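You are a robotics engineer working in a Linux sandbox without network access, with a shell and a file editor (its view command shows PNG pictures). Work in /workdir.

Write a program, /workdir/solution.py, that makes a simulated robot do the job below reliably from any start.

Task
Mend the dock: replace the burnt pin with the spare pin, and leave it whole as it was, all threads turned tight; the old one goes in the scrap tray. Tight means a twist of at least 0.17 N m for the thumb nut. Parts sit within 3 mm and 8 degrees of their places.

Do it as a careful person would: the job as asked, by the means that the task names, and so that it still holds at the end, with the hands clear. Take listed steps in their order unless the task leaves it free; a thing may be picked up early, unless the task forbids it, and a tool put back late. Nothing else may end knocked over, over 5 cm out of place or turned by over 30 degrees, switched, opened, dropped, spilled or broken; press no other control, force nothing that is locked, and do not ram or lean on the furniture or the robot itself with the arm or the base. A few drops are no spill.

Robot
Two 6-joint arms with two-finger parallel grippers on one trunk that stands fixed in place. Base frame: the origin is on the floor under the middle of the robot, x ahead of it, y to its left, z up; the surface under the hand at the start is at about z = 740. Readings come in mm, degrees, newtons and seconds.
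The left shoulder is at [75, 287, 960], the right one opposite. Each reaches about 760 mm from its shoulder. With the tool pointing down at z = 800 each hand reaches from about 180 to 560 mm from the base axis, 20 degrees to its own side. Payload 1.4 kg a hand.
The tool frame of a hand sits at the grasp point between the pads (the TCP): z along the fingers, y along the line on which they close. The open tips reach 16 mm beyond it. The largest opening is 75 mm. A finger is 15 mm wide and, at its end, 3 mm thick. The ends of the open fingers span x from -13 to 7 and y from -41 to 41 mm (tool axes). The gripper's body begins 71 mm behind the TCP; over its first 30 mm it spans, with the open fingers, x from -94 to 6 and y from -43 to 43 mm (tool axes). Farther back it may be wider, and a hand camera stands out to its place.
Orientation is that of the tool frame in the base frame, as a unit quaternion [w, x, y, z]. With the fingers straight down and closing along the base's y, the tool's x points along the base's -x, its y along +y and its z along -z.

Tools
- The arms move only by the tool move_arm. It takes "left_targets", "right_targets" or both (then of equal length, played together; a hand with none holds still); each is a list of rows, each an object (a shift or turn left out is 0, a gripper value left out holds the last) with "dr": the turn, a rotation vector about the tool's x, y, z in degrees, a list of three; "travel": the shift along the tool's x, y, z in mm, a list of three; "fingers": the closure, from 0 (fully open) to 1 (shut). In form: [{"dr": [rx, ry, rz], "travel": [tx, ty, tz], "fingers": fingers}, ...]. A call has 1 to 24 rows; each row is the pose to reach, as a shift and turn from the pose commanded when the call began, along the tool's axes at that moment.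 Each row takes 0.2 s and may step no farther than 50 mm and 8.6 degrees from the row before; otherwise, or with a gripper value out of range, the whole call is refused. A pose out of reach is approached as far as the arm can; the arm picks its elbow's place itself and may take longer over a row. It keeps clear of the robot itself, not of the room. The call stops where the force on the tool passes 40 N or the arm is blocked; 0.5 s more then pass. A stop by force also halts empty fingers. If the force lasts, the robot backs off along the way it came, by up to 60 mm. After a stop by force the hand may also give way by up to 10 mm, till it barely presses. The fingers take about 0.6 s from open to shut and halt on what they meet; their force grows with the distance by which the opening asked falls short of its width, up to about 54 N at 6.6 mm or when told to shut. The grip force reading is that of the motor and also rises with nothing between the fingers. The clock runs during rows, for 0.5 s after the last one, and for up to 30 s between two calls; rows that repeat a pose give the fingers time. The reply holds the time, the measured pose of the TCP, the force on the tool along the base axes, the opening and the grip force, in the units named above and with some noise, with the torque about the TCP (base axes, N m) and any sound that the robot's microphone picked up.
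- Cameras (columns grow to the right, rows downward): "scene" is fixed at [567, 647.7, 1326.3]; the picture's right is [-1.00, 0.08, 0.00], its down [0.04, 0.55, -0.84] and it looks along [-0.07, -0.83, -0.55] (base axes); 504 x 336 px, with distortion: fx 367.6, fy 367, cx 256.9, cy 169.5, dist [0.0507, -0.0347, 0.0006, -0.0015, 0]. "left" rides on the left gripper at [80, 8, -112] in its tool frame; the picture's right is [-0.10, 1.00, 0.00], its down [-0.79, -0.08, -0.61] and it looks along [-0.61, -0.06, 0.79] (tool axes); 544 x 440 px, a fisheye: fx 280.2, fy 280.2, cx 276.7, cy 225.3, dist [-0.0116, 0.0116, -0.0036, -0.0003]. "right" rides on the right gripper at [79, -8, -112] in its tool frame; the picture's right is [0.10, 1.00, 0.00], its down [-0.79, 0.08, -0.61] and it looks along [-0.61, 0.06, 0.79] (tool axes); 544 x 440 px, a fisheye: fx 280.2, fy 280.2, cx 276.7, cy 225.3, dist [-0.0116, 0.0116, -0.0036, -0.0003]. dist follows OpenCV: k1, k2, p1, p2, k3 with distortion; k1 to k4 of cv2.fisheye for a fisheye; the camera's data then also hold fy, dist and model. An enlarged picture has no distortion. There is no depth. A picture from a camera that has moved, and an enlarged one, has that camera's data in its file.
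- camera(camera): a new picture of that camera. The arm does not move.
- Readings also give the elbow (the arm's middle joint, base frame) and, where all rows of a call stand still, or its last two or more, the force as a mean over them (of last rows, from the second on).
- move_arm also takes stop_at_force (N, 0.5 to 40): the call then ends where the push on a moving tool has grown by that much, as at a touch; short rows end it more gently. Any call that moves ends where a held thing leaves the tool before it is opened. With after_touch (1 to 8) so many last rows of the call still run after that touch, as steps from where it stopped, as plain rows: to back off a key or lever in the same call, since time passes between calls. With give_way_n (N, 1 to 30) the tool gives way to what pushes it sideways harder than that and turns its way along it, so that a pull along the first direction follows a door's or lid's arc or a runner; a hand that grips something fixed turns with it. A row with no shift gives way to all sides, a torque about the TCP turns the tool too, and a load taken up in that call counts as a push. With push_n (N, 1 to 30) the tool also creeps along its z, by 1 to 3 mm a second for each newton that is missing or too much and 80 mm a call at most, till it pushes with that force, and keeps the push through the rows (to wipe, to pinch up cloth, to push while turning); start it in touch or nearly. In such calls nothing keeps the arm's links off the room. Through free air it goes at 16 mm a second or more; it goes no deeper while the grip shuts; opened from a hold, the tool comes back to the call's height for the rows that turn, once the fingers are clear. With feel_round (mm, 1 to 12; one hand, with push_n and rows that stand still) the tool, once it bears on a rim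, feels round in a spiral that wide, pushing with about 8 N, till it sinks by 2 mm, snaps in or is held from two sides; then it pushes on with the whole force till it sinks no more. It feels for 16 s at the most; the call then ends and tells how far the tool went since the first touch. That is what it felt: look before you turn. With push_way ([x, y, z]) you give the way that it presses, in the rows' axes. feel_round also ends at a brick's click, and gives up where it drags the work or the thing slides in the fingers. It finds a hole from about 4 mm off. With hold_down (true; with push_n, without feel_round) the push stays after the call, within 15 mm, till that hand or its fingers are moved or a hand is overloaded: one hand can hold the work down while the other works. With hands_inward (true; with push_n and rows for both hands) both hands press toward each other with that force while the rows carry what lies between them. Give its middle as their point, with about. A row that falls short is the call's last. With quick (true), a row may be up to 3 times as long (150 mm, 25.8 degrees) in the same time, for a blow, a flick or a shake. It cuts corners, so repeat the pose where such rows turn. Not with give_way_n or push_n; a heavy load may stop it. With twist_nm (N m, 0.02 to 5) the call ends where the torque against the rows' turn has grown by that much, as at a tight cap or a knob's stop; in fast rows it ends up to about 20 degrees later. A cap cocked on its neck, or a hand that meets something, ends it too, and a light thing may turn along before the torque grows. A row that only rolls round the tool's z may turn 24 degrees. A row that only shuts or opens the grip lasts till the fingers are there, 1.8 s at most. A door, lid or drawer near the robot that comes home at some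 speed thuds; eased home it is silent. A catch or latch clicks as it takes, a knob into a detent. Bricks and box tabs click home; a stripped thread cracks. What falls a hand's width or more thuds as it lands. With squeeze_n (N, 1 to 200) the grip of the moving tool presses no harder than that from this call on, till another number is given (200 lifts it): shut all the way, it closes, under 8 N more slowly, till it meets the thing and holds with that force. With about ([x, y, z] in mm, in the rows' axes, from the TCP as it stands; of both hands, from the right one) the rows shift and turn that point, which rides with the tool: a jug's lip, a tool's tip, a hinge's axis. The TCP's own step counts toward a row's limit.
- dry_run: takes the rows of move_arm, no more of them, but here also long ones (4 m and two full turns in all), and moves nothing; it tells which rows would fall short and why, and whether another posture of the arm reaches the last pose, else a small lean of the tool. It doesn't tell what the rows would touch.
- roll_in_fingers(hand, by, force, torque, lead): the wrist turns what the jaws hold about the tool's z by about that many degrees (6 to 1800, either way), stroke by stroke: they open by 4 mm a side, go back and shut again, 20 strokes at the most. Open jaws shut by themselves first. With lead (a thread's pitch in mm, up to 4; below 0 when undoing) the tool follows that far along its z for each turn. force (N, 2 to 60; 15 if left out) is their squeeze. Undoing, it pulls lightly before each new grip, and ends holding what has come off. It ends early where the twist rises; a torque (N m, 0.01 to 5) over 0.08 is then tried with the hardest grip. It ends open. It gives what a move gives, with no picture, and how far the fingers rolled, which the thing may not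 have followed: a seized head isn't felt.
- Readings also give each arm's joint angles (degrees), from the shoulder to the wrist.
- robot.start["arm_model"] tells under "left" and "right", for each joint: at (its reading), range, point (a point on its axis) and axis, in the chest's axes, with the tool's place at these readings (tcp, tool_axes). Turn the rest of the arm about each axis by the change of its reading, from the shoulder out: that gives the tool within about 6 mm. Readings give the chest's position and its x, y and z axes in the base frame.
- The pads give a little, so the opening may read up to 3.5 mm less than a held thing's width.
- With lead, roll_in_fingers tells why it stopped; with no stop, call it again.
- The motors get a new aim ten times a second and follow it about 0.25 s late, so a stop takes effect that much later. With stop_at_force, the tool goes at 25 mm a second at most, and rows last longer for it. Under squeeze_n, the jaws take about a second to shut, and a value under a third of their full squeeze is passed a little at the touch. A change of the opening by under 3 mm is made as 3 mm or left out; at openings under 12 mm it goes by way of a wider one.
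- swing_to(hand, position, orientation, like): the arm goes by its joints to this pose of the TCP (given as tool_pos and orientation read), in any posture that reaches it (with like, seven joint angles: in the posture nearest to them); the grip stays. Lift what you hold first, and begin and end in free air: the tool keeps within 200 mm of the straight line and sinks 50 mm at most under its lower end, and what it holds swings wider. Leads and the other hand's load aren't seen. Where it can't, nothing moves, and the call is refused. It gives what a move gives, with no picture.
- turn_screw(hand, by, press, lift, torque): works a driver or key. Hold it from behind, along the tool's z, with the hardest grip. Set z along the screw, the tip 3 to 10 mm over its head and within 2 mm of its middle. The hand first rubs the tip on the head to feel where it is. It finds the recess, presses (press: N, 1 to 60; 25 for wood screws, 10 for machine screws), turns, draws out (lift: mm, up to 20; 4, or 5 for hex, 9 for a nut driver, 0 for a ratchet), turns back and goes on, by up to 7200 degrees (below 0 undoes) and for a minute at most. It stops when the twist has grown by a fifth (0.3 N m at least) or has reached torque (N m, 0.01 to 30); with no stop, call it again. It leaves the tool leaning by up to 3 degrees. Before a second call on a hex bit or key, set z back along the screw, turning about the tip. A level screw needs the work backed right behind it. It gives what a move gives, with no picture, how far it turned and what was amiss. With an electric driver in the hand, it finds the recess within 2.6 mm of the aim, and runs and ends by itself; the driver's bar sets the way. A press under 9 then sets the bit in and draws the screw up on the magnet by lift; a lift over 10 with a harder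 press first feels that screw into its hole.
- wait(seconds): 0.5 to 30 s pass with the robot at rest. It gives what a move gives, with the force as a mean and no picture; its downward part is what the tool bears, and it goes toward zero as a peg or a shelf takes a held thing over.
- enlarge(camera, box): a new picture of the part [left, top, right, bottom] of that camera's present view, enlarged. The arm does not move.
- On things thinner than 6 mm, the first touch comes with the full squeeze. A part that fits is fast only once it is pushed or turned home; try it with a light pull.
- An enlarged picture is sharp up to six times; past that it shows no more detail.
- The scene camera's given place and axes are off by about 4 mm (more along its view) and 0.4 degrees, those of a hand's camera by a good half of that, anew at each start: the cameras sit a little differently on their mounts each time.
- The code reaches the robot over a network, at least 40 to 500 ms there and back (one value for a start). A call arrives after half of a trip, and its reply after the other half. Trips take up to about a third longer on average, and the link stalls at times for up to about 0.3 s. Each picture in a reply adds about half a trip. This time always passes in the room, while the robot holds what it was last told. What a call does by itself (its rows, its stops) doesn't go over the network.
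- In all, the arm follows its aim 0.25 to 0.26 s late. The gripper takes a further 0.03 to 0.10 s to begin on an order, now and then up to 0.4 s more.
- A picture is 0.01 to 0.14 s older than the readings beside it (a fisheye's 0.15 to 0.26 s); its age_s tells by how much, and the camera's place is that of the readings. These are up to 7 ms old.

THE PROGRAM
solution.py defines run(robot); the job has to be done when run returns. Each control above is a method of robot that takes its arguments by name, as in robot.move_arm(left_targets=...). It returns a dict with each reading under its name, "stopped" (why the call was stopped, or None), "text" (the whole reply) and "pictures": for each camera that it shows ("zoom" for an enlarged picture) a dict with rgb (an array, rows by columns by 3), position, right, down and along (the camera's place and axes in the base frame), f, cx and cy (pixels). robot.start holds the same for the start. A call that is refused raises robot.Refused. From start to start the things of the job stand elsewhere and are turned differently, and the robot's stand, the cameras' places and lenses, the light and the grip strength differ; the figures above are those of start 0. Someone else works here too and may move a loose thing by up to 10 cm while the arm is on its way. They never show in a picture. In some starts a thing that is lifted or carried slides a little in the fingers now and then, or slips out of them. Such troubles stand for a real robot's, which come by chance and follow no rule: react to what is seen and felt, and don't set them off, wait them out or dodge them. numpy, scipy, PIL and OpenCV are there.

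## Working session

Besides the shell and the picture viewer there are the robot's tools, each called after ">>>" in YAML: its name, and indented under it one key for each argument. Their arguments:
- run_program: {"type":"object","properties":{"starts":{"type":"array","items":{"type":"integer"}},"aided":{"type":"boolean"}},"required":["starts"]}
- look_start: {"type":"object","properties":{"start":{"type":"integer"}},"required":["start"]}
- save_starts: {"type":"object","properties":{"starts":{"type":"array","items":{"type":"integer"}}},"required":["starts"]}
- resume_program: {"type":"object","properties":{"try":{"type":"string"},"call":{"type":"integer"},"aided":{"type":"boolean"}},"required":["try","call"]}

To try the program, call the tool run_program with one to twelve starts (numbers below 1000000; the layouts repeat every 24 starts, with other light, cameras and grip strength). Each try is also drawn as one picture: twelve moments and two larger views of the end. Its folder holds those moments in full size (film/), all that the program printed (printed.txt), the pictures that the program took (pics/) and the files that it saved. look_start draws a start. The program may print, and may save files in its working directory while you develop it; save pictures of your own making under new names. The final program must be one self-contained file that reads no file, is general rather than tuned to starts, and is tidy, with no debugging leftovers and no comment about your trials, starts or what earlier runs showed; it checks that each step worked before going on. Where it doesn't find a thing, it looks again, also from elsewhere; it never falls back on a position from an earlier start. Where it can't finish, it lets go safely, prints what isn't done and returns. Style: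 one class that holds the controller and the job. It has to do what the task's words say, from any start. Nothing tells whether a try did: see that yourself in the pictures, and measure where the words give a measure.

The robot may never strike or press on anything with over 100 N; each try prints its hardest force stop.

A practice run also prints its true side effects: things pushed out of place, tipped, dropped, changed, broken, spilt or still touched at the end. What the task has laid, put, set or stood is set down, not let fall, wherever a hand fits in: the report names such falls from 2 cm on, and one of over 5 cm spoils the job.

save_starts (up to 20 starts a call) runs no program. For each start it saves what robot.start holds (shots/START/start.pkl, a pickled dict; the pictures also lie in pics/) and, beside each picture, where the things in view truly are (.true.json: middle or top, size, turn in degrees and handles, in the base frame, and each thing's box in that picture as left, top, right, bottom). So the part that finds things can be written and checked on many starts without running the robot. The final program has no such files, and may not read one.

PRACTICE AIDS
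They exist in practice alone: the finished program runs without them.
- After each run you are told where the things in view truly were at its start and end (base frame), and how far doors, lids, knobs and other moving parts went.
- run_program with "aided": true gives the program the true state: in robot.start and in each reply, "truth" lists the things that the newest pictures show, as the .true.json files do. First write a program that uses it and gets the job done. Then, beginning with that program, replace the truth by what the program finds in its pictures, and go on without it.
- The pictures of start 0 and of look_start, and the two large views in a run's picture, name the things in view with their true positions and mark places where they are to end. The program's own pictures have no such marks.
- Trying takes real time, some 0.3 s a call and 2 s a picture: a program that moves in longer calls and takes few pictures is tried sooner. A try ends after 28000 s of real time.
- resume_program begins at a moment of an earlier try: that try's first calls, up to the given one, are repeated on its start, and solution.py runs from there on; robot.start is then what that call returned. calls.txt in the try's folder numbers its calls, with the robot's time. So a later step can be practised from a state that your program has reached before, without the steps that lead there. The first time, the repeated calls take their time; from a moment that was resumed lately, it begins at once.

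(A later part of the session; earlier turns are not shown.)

>>> run_program:
  starts: [25,27,29,31]

```text
start 25: the program ran to its end; ended at 1035 s after 626 calls; force stops 0; side effects: none; picture: runs/016_start25/film.png
truly, at the start (base frame, mm): spare pin middle [610.0, -138.0, 762.0], turned 161.0 degrees; insulating bridge middle [500.0, -100.0, 799.0], turned -90.0 degrees; dock ring middle [500.0, -100.0, 814.0], turned -90.0 degrees; thumb nut middle [500.0, -28.0, 823.0], turned -90.0 degrees; thumb nut middle [500.0, -172.0, 823.0], turned -90.0 degrees; dock scrap top [560.0, 200.0, 744.0], turned -90.0 degrees; scrap tray middle [560.0, 200.0, 757.0], turned -90.0 degrees; spares board middle [540.0, -300.0, 750.0], turned -90.0 degrees
truly, at the end (base frame, mm): blue pin middle [500.0, -123.0, 784.0], turned -90.0 degrees; spare pin middle [500.0, -100.0, 784.0], turned -151.0 degrees; insulating bridge middle [500.0, -101.0, 799.0], turned -90.0 degrees; dock ring middle [500.0, -101.0, 814.0], turned -90.0 degrees; thumb nut middle [500.0, -28.0, 823.0], turned -59.0 degrees; thumb nut middle [500.0, -172.0, 823.0], turned -30.0 degrees; burnt pin middle [567.0, 199.0, 766.0], turned -30.0 degrees; dock scrap top [560.0, 200.0, 744.0], turned -90.0 degrees; spares board middle [540.0, -300.0, 750.0], turned -90.0 degrees; scrap tray middle [560.0, 200.0, 757.0], turned -90.0 degrees
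re thumb nut 0.83/196 [  0.4  72.3  76.   -0.1   0.4 -14.8] by [ 0.2  0.  -1. ]
 536   849 1064 r strokes right 16 [-47.8 112.2]
 536   849 1064 r travel p[  1.9  68.9 139.5] h-248 l16 q [ 31  63  29  82  73 -80]
 544   862 1076 r   lower ok 4 z [ 2.6  2.  -2.5 -1.2] miss [-0.6  0.2 -1.2 -0.1 -0.2  0. ] lead [1.3 1.1 2.5] F[2.2 0.3 0.2] T[0.02, 0.0, -0.04] w38.4
   !! stopped in row 24 (right hand): the torque grew by the amount asked; the commanded pose is now the measured one | right joints allow a turn about the tool's z of: [40.0, -30.0] stopped in row 24 (right hand): the torque grew by the amount asked; the commanded pose is now the measured one
 571   948 1179 r   wring from p[ -1.9  72.7 106. ] h-41 l16 F[0.5 1.4 0.3] T[0.11, -0.12, -0.05] w23.2
 572   949 1181 r   wring False p[ -2.5  73.6 105.7] h-44 l16 F[-0.2 -0.9  1. ] T[0.08, -0.08, 0.09] w23.2
   !! stopped in row 4 (right hand): the torque grew by the amount asked; the commanded pose is now the measured one | right joints allow a turn about the tool's z of: [20.0, -30.0] stopped in row 4 (right hand): the torque grew by the amount asked; the commanded pose is now the measured one
 574   954 1185 r   wring from p[  0.4  68.1 103.8] h-250 l16 F[ 0.2  0.1 -0.5] T[-0.16, 0.29, -0.04] w23.6
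 580   963 1200 r   wring True p[ -1.1  68.1 103.9] h89 l17 F[ 1.   0.3 -0.2] T[0.03, 0.0, 0.37] w23.6
 585   969 1208 r   measure thumb nut 0.86/171 [ -0.1  72.2  70.1   0.1   0.1 -14.6] by [-0.5 -0.1 -0.2]
 585   969 1209 r strokes right 11 [-47.8 112.2]
 585   969 1209 r travel p[ -2.5  70.6 133.4] h32 l11 q [32 62 33 71 89  0]
 593   980 1220 r   lower ok 4 z [ 5.4 -1.7 -0.4 -0.9] miss [ 0.2 -0.2 -0.9  0.2  0.1 -0.1] lead [0.4 1.8 2.4] F[-3.  -1.2 -0.1] T[0.02, -0.01, 0.0] w38.4
 605   998 1247 r PROBE [(-0.1, -0.05), (0.1, 0.14), (0.8, 0.28), (1.6, 0.33), (3.0, 0.35), (4.6, 0.39), (5.9, 0.43), (7.4, 0.39), (9.2, 0.38), (10.9, 0.36), (12.2, 0.34)]
 607  1002 1251 r strokes right 11 [-93.5 126.5]
 607  1002 1251 r travel p[ -2.6 -72.7 133.9] h16 l11 q [16 41 71 54 89  0]
 610  1008 1256 r   dock 1 0.97/302 ok [-0.4  2.8  1.5 -0.1  0.   0.1] 
 615  1014 1262 r   lower ok 4 z [-4.7 -1.8 -0.1 -0.9] miss [-0.4  0.  -0.9  0.2 -0.  -0.1] lead [-1.1  0.6 -2.7] F[-0.3 -0.4  1.2] T[0.0, -0.01, -0.02] w38.2
 622  1025 1279 r PROBE [(-0.1, 0.03), (0.1, 0.17), (0.4, 0.31), (1.1, 0.39), (2.4, 0.42), (3.9, 0.49)]
 625  1030 1282 r travel p[-208.  -317.8  250. ] h-25 l10 q [-28  -5 106  66  88  -2]
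 626  1035 1285 r END

start 27: the program ran to its end; ended at 515 s after 224 calls; force stops 0; side effects: none; picture: runs/016_start27/film.png
truly, at the start (base frame, mm): spare pin middle [627.0, -136.0, 762.0], turned 33.0 degrees; insulating bridge middle [500.0, -150.0, 799.0], turned -90.0 degrees; dock ring middle [500.0, -150.0, 814.0], turned -90.0 degrees; thumb nut middle [500.0, -78.0, 823.0], turned -90.0 degrees; thumb nut middle [500.0, -222.0, 823.0], turned -90.0 degrees; dock scrap top [560.0, 150.0, 744.0], turned -90.0 degrees; spares board middle [540.0, -350.0, 750.0], turned -90.0 degrees; scrap tray middle [560.0, 150.0, 757.0], turned -90.0 degrees
truly, at the end (base frame, mm): spare pin middle [627.0, -136.0, 762.0], turned 33.0 degrees; insulating bridge middle [500.0, -150.0, 799.0], turned -90.0 degrees; dock ring middle [492.0, -227.0, 792.0], turned -77.0 degrees; thumb nut middle [389.0, -61.0, 752.0], turned 14.0 degrees; thumb nut middle [388.0, -121.0, 752.0], turned 40.0 degrees; burnt pin middle [500.0, -150.0, 784.0], turned -90.0 degrees; dock scrap top [560.0, 150.0, 744.0], turned -90.0 degrees; spares board middle [540.0, -350.0, 750.0], turned -90.0 degrees; scrap tray middle [560.0, 150.0, 757.0], turned -90.0 degrees
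.5  1.   0.3 -0.1 -0. ] 
 199   457  513 r   guesses ring 2253 [(0.49, [31, 42, -4, -2, 3, 128]), (0.43, [21, 55, -1, 1, -1, 176])]
 199   457  513 r travel p[-196.5  -23.3  204.7] h75 l5 q [ 33   6 107  65  89 -43]
 202   465  521 r   guesses ring 3669 [(0.53, [32, -64, 0, 1, -1, -13]), (0.48, [34, -61, 4, 1, -1, -17])]
 202   465  522 r travel p[-100.7  -80.9  196.8] h-41 l15 q [ 13  15  97  60 104  53]
 205   470  527 r   guesses ring 4121 [(0.46, [34, -72, 2, -3, 1, 67]), (0.41, [28, -74, 0, 0, -2, 92])]
 205   470  527 r travel p[ 10.2  -6.8 190.6] h-35 l20 q [ 20  43  56  69 109  52]
 208   478  533 r   guesses ring 5779 [(0.32, [26, -89, -4, 5, -1, 107]), (0.31, [-1, -86, -1, -2, -3, 72])]
 209   478  535 r   measure ring 0.22/34 [ 25.8 -88.7  -3.3   4.2  -3.  111.2] by [-0.3  0.4  0.5]
 209   478  535 r travel p[-120.6  176.4  196.8] h-6 l15 q [ 46  42  56  73 104  50]
 212   484  540 r   dock 1 0.65/103 ok [-0.3 -0.8 -0.4 -0.1  0.1 -0. ] 
 212   484  540 r   guesses ring 1854 [(0.36, [41, -105, -2, -2, -1, 65]), (0.32, [54, -132, 0, 1, 1, 176])]
 213   484  542 r   measure ring 0.24/30 [  54.9 -132.4   -0.8    5.2   -5.6  178.8] by [ 1.3 -0.4 -0.6]
 213   484  542 r travel p[-83.9 281.  163.6] h13 l35 q [ 55  53  48  51 115  36]
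 216   490  546 r   dock 1 0.65/48 ok [-1.4 -0.8 -0.4 -0.1  0.1 -0.1] 
 216   490  547 r   guesses ring 758 [(0.14, [-15, 64, -2, 1, 1, 107]), (0.11, [3, 67, 0, 1, 1, 69])]
 216   490  547 r travel p[ -20.3 -239.7  196.8] h-63 l15 q [-11  34  70  68 104  51]
 219   499  553 r   dock 1 0.00/0 ok [0. 0. 0. 0. 0. 0.] 
 219   499  553 r   guesses ring 1179 [(0.24, [12, -68, 2, -1, 2, -19]), (0.2, [14, -69, 0, 1, 1, 46])]
 219   499  554 r   guesses ring 566 [(0.09, [51, -160, -4, 1, 0, -5]), (0.09, [51, -159, 3, 1, -1, 98])]
 219   499  554 r   guesses ring 249 [(0.13, [226, -49, -2, 1, -1, 29]), (0.11, [255, -56, 0, 1, -1, 4])]
 219   499  554 r travel p[-221.1   21.7  201.5] h-14 l10 q [ 37   3 109  62 100  50]
 222   506  560 r   dock 1 0.62/68 ok [ 1.1  0.2  0.7 -0.1 -0.1  0. ] 
 222   506  561 r   guesses ring 1612 [(0.51, [63, -74, 0, 1, 1, 81]), (0.48, [61, -76, 3, 0, 0, 83])]
Stopped: the ring is nowhere to be seen. Not done: take off the ring; take off the bridge; put the burnt pin in the scrap tray; fit the spare pin; fit the bridge; fit the ring; put on and tighten thumb nut 1; put on and tighten thumb nut 2.
 223   510  562 r travel p[-213.3 -259.8  250. ] h-25 l10 q [-24  -4 105  69  92   0]
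 224   515  566 r END

start 29: the program ran to its end; ended at 1125 s after 675 calls; force stops 0; side effects: none; picture: runs/016_start29/film.png
truly, at the start (base frame, mm): spare pin middle [392.0, -189.0, 762.0], turned -45.0 degrees; insulating bridge middle [500.0, -150.0, 799.0], turned -90.0 degrees; dock ring middle [500.0, -150.0, 814.0], turned -90.0 degrees; thumb nut middle [500.0, -78.0, 823.0], turned -90.0 degrees; thumb nut middle [500.0, -222.0, 823.0], turned -90.0 degrees; dock scrap top [560.0, 150.0, 744.0], turned -90.0 degrees; spares board middle [540.0, -350.0, 750.0], turned -90.0 degrees; scrap tray middle [560.0, 150.0, 757.0], turned -90.0 degrees
truly, at the end (base frame, mm): blue pin middle [500.0, -173.0, 784.0], turned -90.0 degrees; insulating bridge middle [500.0, -151.0, 799.0], turned -90.0 degrees; dock ring middle [500.0, -151.0, 814.0], turned -90.0 degrees; thumb nut middle [500.0, -78.0, 823.0], turned -50.0 degrees; thumb nut middle [500.0, -222.0, 823.0], turned -23.0 degrees; burnt pin middle [567.0, 149.0, 766.0], turned -31.0 degrees; dock scrap top [563.0, 149.0, 744.0], turned -90.0 degrees; spares board middle [540.0, -350.0, 750.0], turned -90.0 degrees; scrap tray middle [563.0, 149.0, 757.0], turned -90.0 degrees
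2 -0.3  0.2 -0.1] F[0.4 0.6 4.7] T[0.0, 0.04, 0.02] w23.8
 578   943 1200 r   press -> 4.7 z [ 1.4 -0.7 -5.3] miss [-0.6 -0.4 -5.3 -0.3  0.4 -0.2] F[1.4 1.8 3. ] T[-0.01, 0.04, -0.02] w23.8
 584   950 1208 r   press -> 0.1 z [-0.8 -2.1 -2.5 -2.9 -4.1] miss [ 0.2 -0.  -4.1 -0.4  0.4 -0.3] F[-0.6  0.4  2.3] T[0.03, 0.15, 0.0] w23.8
 584   950 1208 r   insert True [  0.   73.6  76.1   0.4  -0.3 -15.2]
 589   955 1216 r   measure thumb nut 0.74/159 [  0.1  72.3  76.4  -0.    0.3 -14.9] by [ 0.1 -1.3  0.3]
 589   955 1216 r strokes right 11 [-80.6 139.4]
 589   955 1216 r travel p[  2.3  70.3 139.7] h-221 l11 q [  29   55   45   82   80 -111]
 597   968 1229 r   lower ok 4 z [ 2.1  0.1  1.  -2. ] miss [-0.3 -0.8 -2.  -0.4  0.2  0.1] lead [-0.2  3.7  2.3] F[-0.1 -0.7 -0.1] T[0.01, 0.0, -0.01] w37.7
   !! stopped in row 18 (right hand): the torque grew by the amount asked; the commanded pose is now the measured one | right joints allow a turn about the tool's z of: [90.0, -150.0] stopped in row 18 (right hand): the torque grew by the amount asked; the commanded pose is now the measured one
 618  1038 1307 r   wring from p[  0.   71.5 102.5] h-3 l12 F[1.1 1.4 2. ] T[-0.24, 0.12, -0.01] w23.2
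 624  1048 1323 r   wring True p[ -0.   72.2 102.2] h-24 l12 F[ 0.3 -0.1  0. ] T[-0.07, 0.0, 0.31] w23.2
 629  1053 1330 r   measure thumb nut 0.84/117 [  0.1  72.1  70.4  -0.   -0.  -14.9] by [-0.  -0.2 -0.3]
 629  1053 1331 r strokes right 11 [-80.6 139.4]
 629  1053 1331 r travel p[ -2.5  70.7 133.8] h29 l11 q [28 52 52 63 91 -2]
 637  1064 1341 r   lower ok 4 z [ 0.3 -1.1  1.5  0.3] miss [ 0.7 -0.1  0.3 -0.   0.1 -0.1] lead [ 0.3  1.6 -0.9] F[-0.5  0.3  0.8] T[-0.02, -0.02, 0.01] w38.3
 649  1082 1371 r PROBE [(-0.2, 0.1), (0.1, 0.18), (0.7, 0.27), (1.9, 0.29), (3.3, 0.32), (4.5, 0.33), (5.8, 0.36), (7.4, 0.35), (8.7, 0.42), (10.1, 0.41), (11.4, 0.43)]
 651  1086 1375 r strokes right 11 [-97.6 122.4]
 651  1086 1375 r travel p[ -2.7 -72.6 133.9] h12 l11 q [11 39 75 53 91 -2]
 654  1091 1380 r   dock 1 0.95/362 ok [-0.8  2.4  0.7  0.1  0.   0.2] 
 659  1097 1385 r   lower ok 4 z [-4.7  2.1  1.7 -0.5] miss [-0.3 -0.1 -0.5 -0.   0.4 -0.1] lead [-1.4 -0.2 -3.5] F[-0.3  0.2  0.3] T[0.0, 0.03, -0.02] w37.7
 671  1115 1413 r PROBE [(0.1, 0.02), (0.3, 0.12), (0.8, 0.28), (1.7, 0.33), (3.1, 0.35), (4.6, 0.41), (6.1, 0.38), (7.3, 0.38), (8.9, 0.4), (10.3, 0.44), (12.0, 0.41)]
 674  1120 1417 r travel p[-220.4 -260.3  250. ] h-25 l10 q [-27  -7 107  68  91  -2]
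 675  1126 1420 r END

start 31: the program ran to its end; ended at 931 s after 544 calls; force stops 0; side effects: none; picture: runs/016_start31/film.png
truly, at the start (base frame, mm): spare pin middle [601.0, -380.0, 770.0], turned 129.0 degrees; insulating bridge middle [500.0, -250.0, 799.0], turned -90.0 degrees; dock ring middle [500.0, -250.0, 814.0], turned -90.0 degrees; thumb nut middle [500.0, -178.0, 823.0], turned -90.0 degrees; thumb nut middle [500.0, -322.0, 823.0], turned -90.0 degrees; dock scrap top [560.0, 50.0, 744.0], turned -90.0 degrees; scrap tray middle [560.0, 50.0, 757.0], turned -90.0 degrees; spares board middle [572.0, -407.0, 750.0], turned -89.0 degrees
truly, at the end (base frame, mm): blue pin middle [500.0, -273.0, 784.0], turned -90.0 degrees; insulating bridge middle [500.0, -251.0, 799.0], turned -90.0 degrees; dock ring middle [500.0, -251.0, 814.0], turned -90.0 degrees; thumb nut middle [500.0, -178.0, 823.0], turned -56.0 degrees; thumb nut middle [500.0, -322.0, 823.0], turned -24.0 degrees; burnt pin middle [563.0, 53.0, 766.0], turned -149.0 degrees; dock scrap top [561.0, 50.0, 744.0], turned -90.0 degrees; spares board middle [572.0, -407.0, 750.0], turned -89.0 degrees
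.78/143 [ -0.   72.1  76.3   0.    0.  -14.7] by [-0.2 -0.9  0.6]
 457   758  959 r strokes right 11 [-92.6 127.4]
 457   758  959 r travel p[  1.7  69.7 139.6] h-233 l11 q [  17   42   68   70   79 -111]
 465   770  970 r   lower ok 4 z [ 1.   0.6 -1.  -0.7] miss [-0.8  0.  -0.7  0.   0.3 -0.2] lead [ 0.3  2.5 -1.5] F[-0.3  0.   0.3] T[-0.05, -0.01, -0.01] w38.4
   !! stopped in row 24 (right hand): the torque grew by the amount asked; the commanded pose is now the measured one | right joints allow a turn about the tool's z of: [10.0, -230.0] stopped in row 24 (right hand): the torque grew by the amount asked; the commanded pose is now the measured one
 484   835 1048 r   wring from p[  0.5  72.4 104.5] h-89 l11 F[ 0.9  0.5 -1.5] T[-0.02, 0.22, -0.04] w23.4
 484   835 1048 r   wring False p[  0.5  72.4 104.5] h-89 l11 F[ 0.9  0.5 -1.5] T[-0.02, 0.22, -0.04] w23.4
   !! stopped in row 4 (right hand): the torque grew by the amount asked; the commanded pose is now the measured one | right joints allow a turn about the tool's z of: [230.0, 0.0] stopped in row 4 (right hand): the torque grew by the amount asked; the commanded pose is now the measured one
 486   840 1054 r   wring from p[  2.3  68.2 105. ] h-236 l12 F[ 1.8  1.5 -0.5] T[-0.07, 0.15, -0.06] w23.7
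 493   851 1070 r   wring True p[  1.1  68.8 104.8] h-261 l11 F[ 1.  -0.8  0.1] T[0.04, 0.01, 0.33] w23.7
 498   856 1077 r   measure thumb nut 0.85/153 [ -0.3  72.   70.2  -0.1  -0.1 -13.8] by [-0.3 -0.  -0.7]
 498   856 1078 r strokes right 11 [-92.6 127.4]
 498   856 1078 r travel p[ -3.1  71.3 133.5] h17 l11 q [16 40 73 53 90 -1]
 506   869 1090 r   lower ok 4 z [-1.5  0.3  0.3 -0.1] miss [-0.3 -0.5 -0.1 -0.1  0.1 -0.2] lead [-0.8 -1.4 -3.1] F[ 0.6  0.8 -0.1] T[-0.01, 0.0, -0.01] w37.8
 518   887 1120 r PROBE [(0.1, 0.05), (0.2, 0.14), (0.7, 0.28), (1.6, 0.35), (3.0, 0.36), (4.2, 0.41), (6.0, 0.38), (7.1, 0.41), (8.5, 0.47), (10.0, 0.43), (11.3, 0.5)]
 520   891 1123 r strokes right 11 [-111.5  108.5]
 520   891 1123 r travel p[ -3.1 -72.  134. ] h-1 l11 q [-3 37 79 50 90 -1]
 528   902 1134 r   lower ok 4 z [ 0.1 -1.6  2.9  1.5] miss [-0.2  0.2  1.5 -0.   0.2  0.3] lead [-2.  -0.5 -2.9] F[0.3 1.1 1.1] T[0.01, 0.03, 0.0] w37.8
 540   920 1169 r PROBE [(0.2, 0.09), (0.3, 0.15), (0.7, 0.24), (1.8, 0.34), (3.2, 0.32), (4.4, 0.37), (5.7, 0.41), (7.0, 0.44), (8.6, 0.48), (10.0, 0.45), (11.2, 0.48)]
 543   926 1173 r travel p[-216.5 -164.4  250. ] h-25 l10 q [-28  -6 107  66  89  -3]
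 544   930 1176 r END
```

```bash
cd /workdir
grep -v "   stroke " runs/016_start27/printed.txt | sed -n '/===== 3 /,$p' | cut -c1-200 | head -40; for s in 25 29 31; do echo "--- $s"; grep -n "=====\|Beginning\|LOSE\|BLOCKED\|REFUSED\|insert\|False\|!!" runs/016_start$s/printed.txt | cut -c1-150; done
```

```text
 146   341  388 r ===== 3 take off the ring 
 146   341  390 r plan ring right final cost 1.6 from p[ 22.3 -45.1  88.5] h30 l15 to p[ -90.8 -215.2   24.5] h30 l15 1.4s
 146   341  390 r travel p[ 22.3 -45.1 122.5] h30 l15 q [ 14  46  66  54  88 -16]
 150   349  401 r   measure ring 0.97/369 [ 0.1  0.4 63.9  0.2 -0.1  0.2] by [ 0.   0.  -0.1]
 154   358  406 r   lower ok 4 z [-1.1  1.4 -1.3  0.4] miss [ 0.7  0.2  0.4 -0.1 -0.1  0. ] lead [-0.5 -1.3 -2.9] F[-0.1 -0.3 -0.3] T[0.0, 0.03, -0.08] w26.2
 156   362  413 r   rise 42 -> 37 True F[-0.4  0.6 -0.7] T[-0.02, -0.01, -0.01] w7.0
 156   362  413 r plan ring right final cost 1.6  to p[ -91.6 -215.6   23.6] h30 l15 0.3s
 156   362  413 r travel p[ -91.6 -215.6   45.6] h30 l15 q [-10  30 114  26  82 -39]
   !! stopped in row 8 (right hand): the held thing left the tool; the commanded pose is now the measured one | right joints allow a turn about the tool's z of: [150.0, -90.0] stopped in row 8 (right 
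 157   365  416 r   LOSE ring [-25.2 -75.7 129.6  -0.6   1.3   0. ] F[ 3.3 -0.1  0.1] T[-0.03, 0.03, 0.02] w0.0
Beginning anew: the ring slipped out.
 157   365  416 r ===== 3 take off the ring 1
 157   365  416 r travel p[-54.  -70.9 136.3] h11 l15 q [12 27 95 44 93  1]
 160   369  422 r   guesses ring 6494 [(0.62, [55, -49, -1, 1, -3, 26]), (0.54, [50, -49, 4, -3, -2, 29])]
 160   369  422 r travel p[-45.6 -96.5 136.3] h66 l15 q [  9  29  91  53  80 -57]
 163   375  428 r   dock 1 0.62/124 ok [-0.5  0.8  0.7  0.   0.   0.1] 
 163   375  428 r   guesses ring 7032 [(0.67, [32, -27, -3, 1, -1, 158]), (0.62, [25, -43, 2, 0, -2, 151])]
 163   375  428 r travel p[-37.8 -49.4 136.3] h-44 l15 q [ 15  33  85  55 105  58]
 166   381  435 r   guesses ring 7572 [(0.33, [38, -87, -4, 4, 2, 80]), (0.33, [35, -78, 4, -3, -1, 162])]
 166   381  435 r travel p[-123.5 -123.7  196.8] h4 l15 q [  6   7 106  52  93   2]
 169   388  442 r   guesses ring 3116 [(0.6, [44, -56, 0, 0, 1, 106]), (0.53, [29, -66, 4, 1, 0, -14])]
 169   388  442 r travel p[  6.5 -61.7 196.8] h10 l15 q [12 40 61 65 93  1]
 172   395  450 r   guesses ring 6513 [(0.62, [21, -63, 1, 3, -1, -5]), (0.58, [23, -67, -2, -2, -1, 171])]
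 172   395  450 r   guesses ring 361 [(0.11, [56, -155, 1, 0, 0, 60]), (0.09, [57, -158, -3, 0, -1, 44])]
 172   395  450 r travel p[-114.1  128.4  196.8] h39 l15 q [41 33 72 61 93  1]
 175   402  457 r   guesses ring 2801 [(0.49, [34, -88, -2, 1, 2, 77]), (0.41, [32, -84, 1, 3, 0, 77])]
 175   402  457 r travel p[-46.9 231.  173.9] h43 l30 q [45 49 53 49 93  1]
 178   407  463 r travel p[ -57.4 -270.9  196.8] h-18 l15 q [-16  25  83  57  93   1]
 181   416  471 r   dock 1 0.59/73 ok [ 0.2  3.1  0.3  0.2 -0.1  0. ] 
 181   416  471 r   guesses ring 4368 [(0.49, [36, -17, 2, -1, 0, 12]), (0.39, [37, -19, 1, -1, 1, -179])]
 181   416  472 r travel p[-208.6   -4.6  204.7] h30 l5 q [ 33   7 105  64  93   2]
 184   423  479 r   guesses ring 1893 [(0.4, [19, -76, 0, 1, -1, 67]), (0.4, [22, -73, -3, 2, 1, -2])]
 184   423  479 r travel p[-109.4 -170.   196.8] h49 l15 q [ -2  12 101  59  81 -51]
 187   430  485 r   dock 1 0.68/109 ok [-0.   1.6  0.7  0.3 -0.1  0. ] 
 187   430  486 r   guesses ring 3037 [(0.73, [40, -18, 4, -1, 1, 73]), (0.66, [43, -11, 1, 1, 1, 36])]
 187   430  486 r travel p[  16.3 -119.9  190.6] h55 l20 q [  3  38  65  66  77 -51]
 190   437  492 r   dock 1 0.58/118 ok [-0.6 -2.1 -0.2 -0.1 -0.1 -0.1] 
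 190   437  493 r   guesses ring 5494 [(0.41, [9, -23, 3, 0, 1, 16]), (0.41, [0, -16, 2, 0, 0, 140])]
 190   437  493 r travel p[-75.6  99.  196.8] h84 l15 q [ 35  38  64  70  81 -49]
 193   443  500 r travel p[ -5.  182.1 163.6] h73 l35 q [ 34  49  57  47  71 -34]
--- 25
1:   0     0    0 r ===== 0 look at the dock 
29:  29    55   65 r ===== 1 take off thumb nut 1 
44:  86   172  215 r ===== 2 take off thumb nut 2 
62: 157   309  364 r ===== 3 take off the ring 
74: 185   349  414 r ===== 4 take off the bridge 
85: 208   384  466 r ===== 5 put the burnt pin in the scrap tray 
114: 240   432  531 l ===== 6 fit the spare pin 
132: 283   488  594 r   insert True [ 1.2  0.4 21.  -0.2 -0.4 44.8]
134: 288   494  601 r ===== 7 fit the bridge 
146: 317   532  651 r   insert True [-0.2  0.6 54.1  0.2 -0.3  0.1]
148: 322   537  658 r ===== 8 fit the ring 
163: 363   588  726 r   insert True [ 0.6  0.4 66.9  0.6  0.1 -0.1]
165: 368   594  734 r ===== 8 fit the ring 1
179: 407   639  792 r   insert True [-1.1  0.8 65.9  0.2 -0.5  0.2]
181: 412   644  801 r ===== 9 put on and tighten thumb nut 1 
194: 442   685  854 r   insert True [  0.4 -72.   76.    0.2   0.   14.9]
199:   !! stopped in row 9 (right hand): the torque grew by the amount asked; the commanded pose is now the measured one | right joints allow a turn a
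203: 488   788  989 r ===== 10 put on and tighten thumb nut 2 
217: 531   844 1056 r   insert True [  0.1  72.2  76.9   0.2  -0.1 -15. ]
222:   !! stopped in row 24 (right hand): the torque grew by the amount asked; the commanded pose is now the measured one | right joints allow a turn 
224: 572   949 1181 r   wring False p[ -2.5  73.6 105.7] h-44 l16 F[-0.2 -0.9  1. ] T[0.08, -0.08, 0.09] w23.2
225:   !! stopped in row 4 (right hand): the torque grew by the amount asked; the commanded pose is now the measured one | right joints allow a turn a
--- 29
1:   0     0    0 r ===== 0 look at the dock 
30:  30    55   68 r ===== 1 take off thumb nut 1 
45:  87   172  216 r ===== 2 take off thumb nut 2 
60: 144   291  348 r ===== 3 take off the ring 
71: 167   326  393 r ===== 4 take off the bridge 
82: 190   361  443 r ===== 5 put the burnt pin in the scrap tray 
105: 218   406  503 l ===== 6 fit the spare pin 
127: 272   480  585 r   insert False [ 0.3  0.9 35.8  0.2 -0.4 59.6]
137: 293   504  616 r   insert True [ 0.8 -0.4 21.4 -0.3 -0.2 60. ]
140: 298   509  624 r ===== 7 fit the bridge 
157: 347   573  710 r   insert False [-0.3  1.2 69.7  0.2 -0.1 -0.3]
166: 372   601  749 r   insert True [ 0.1 -0.2 55.   0.3 -0.1 -0.2]
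168: 377   606  757 r ===== 8 fit the ring 
180: 405   644  807 r   insert True [ 0.1 -0.4 63.8 -0.3 -0.2 -0.1]
182: 410   650  817 r ===== 9 put on and tighten thumb nut 1 
194: 435   686  870 r   insert True [  0.2 -71.8  75.7  -0.    0.1  15.1]
199:   !! stopped in row 24 (right hand): the torque grew by the amount asked; the commanded pose is now the measured one | right joints allow a turn 
201: 467   768  970 r   wring False p[  0.8 -70.1 104.1] h-94 l11 F[-1.  -0.2 -0.6] T[0.06, -0.28, -0.01] w23.2
202:   !! stopped in row 5 (right hand): the torque grew by the amount asked; the commanded pose is now the measured one | right joints allow a turn a
210: 499   824 1046 r ===== 9 put on and tighten thumb nut 1 1
214:   !! stopped in row 11 (right hand): the torque grew by the amount asked; the commanded pose is now the measured one | right joints allow a turn 
218: 530   879 1124 r ===== 10 put on and tighten thumb nut 2 
235: 584   950 1208 r   insert True [  0.   73.6  76.1   0.4  -0.3 -15.2]
240:   !! stopped in row 18 (right hand): the torque grew by the amount asked; the commanded pose is now the measured one | right joints allow a turn 
--- 31
1:   0     0    0 r ===== 0 look at the dock 
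37:  30    55   68 r ===== 1 take off thumb nut 1 
53:  87   174  217 r ===== 2 take off thumb nut 2 
68: 144   292  350 r ===== 3 take off the ring 
79: 167   327  395 r ===== 4 take off the bridge 
94: 195   369  447 r ===== 5 put the burnt pin in the scrap tray 
116: 227   415  506 r ===== 6 fit the spare pin 
130: 254   450  548 r   insert True [-0.2  0.4 22.3  0.1 -0.1 90. ]
132: 259   455  555 r ===== 7 fit the bridge 
146: 289   493  603 r   insert True [ 0.3  2.2 54.5  0.1  0.2 -0.1]
148: 294   499  610 r ===== 8 fit the ring 
166: 352   573  708 r   insert True [ 0.1  0.2 64.4  0.3  0.1  0.2]
168: 357   579  717 r ===== 9 put on and tighten thumb nut 1 
180: 382   615  764 r   insert True [  0.3 -72.3  76.4   0.   -0.1  14.9]
185:   !! stopped in row 12 (right hand): the torque grew by the amount asked; the commanded pose is now the measured one | right joints allow a turn 
189: 427   716  899 r ===== 10 put on and tighten thumb nut 2 
201: 452   752  950 r   insert True [  0.2  73.   75.7   0.2  -0.1 -15.2]
206:   !! stopped in row 24 (right hand): the torque grew by the amount asked; the commanded pose is now the measured one | right joints allow a turn 
208: 484   835 1048 r   wring False p[  0.5  72.4 104.5] h-89 l11 F[ 0.9  0.5 -1.5] T[-0.02, 0.22, -0.04] w23.4
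209:   !! stopped in row 4 (right hand): the torque grew by the amount asked; the commanded pose is now the measured one | right joints allow a turn a
```

View /workdir/runs/016_start27/film.png

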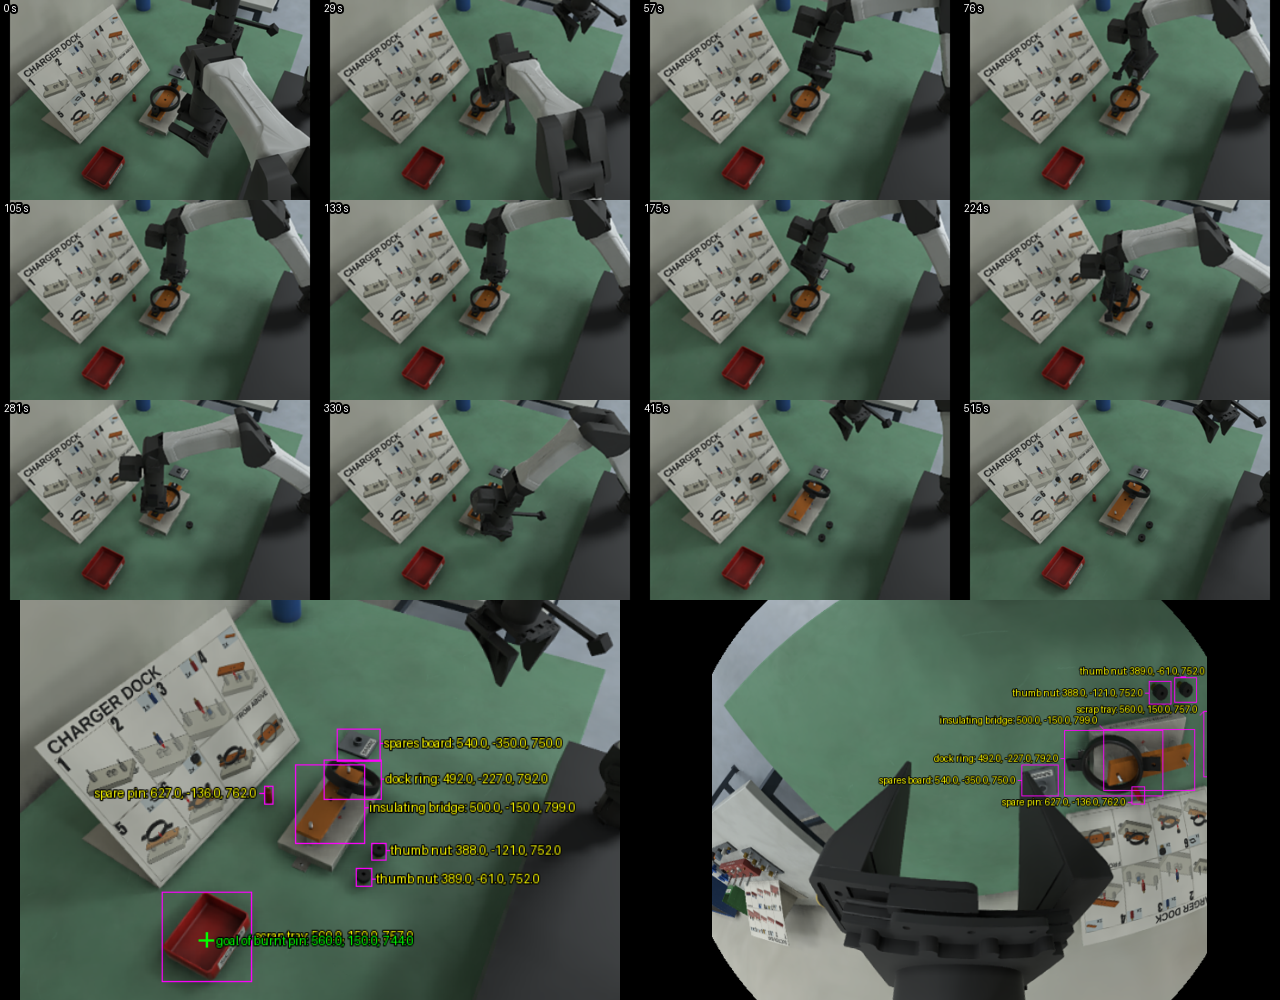

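```bash
cd /workdir; ls; wc -l src/*.py dev/*.py; ls runs
```

```text
dev
mont.py
pics
runs
shots
solution.py
src
start0
   441 src/a_geo.py
   162 src/b_arm.py
    93 src/c_things.py
   820 src/d_job.py
    67 dev/base.py
   184 dev/dbg.py
    41 dev/dims.py
    36 dev/dv.py
    16 dev/e1.py
    23 dev/e2.py
    15 dev/e3.py
    30 dev/e4.py
    47 dev/e5.py
    47 dev/e6.py
    21 dev/e7.py
    24 dev/e8.py
    17 dev/e9.py
    14 dev/ed.py
   371 dev/geo.py
    46 dev/kin.py
     7 dev/ld.py
    16 dev/mk.py
    86 dev/mock.py
     7 dev/n1.py
    13 dev/n2.py
     8 dev/n3.py
    13 dev/n4.py
    12 dev/n5.py
    11 dev/n6.py
    49 dev/nv.py
   138 dev/parts.py
    19 dev/t1.py
     7 dev/t10.py
    13 dev/t11.py
    32 dev/t12.py
    13 dev/t13.py
    10 dev/t14.py
     8 dev/t15.py
    11 dev/t2.py
    19 dev/t3.py
    27 dev/t4.py
    30 dev/t5.py
    21 dev/t6.py
    25 dev/t7.py
    14 dev/t8.py
    17 dev/t9.py
    24 dev/x1.py
    14 dev/x2.py
    82 dev/xc.py
  3261 total
002_start0
003_start0
004_start0
005_start0
006_start0
007_start0
008_start0
009_start0
010_start0
011_start0
012_start0
013_start0
013_start8
014_start0
014_start8
015_start0
015_start8
016_start25
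016_start27
016_start29
016_start31
```

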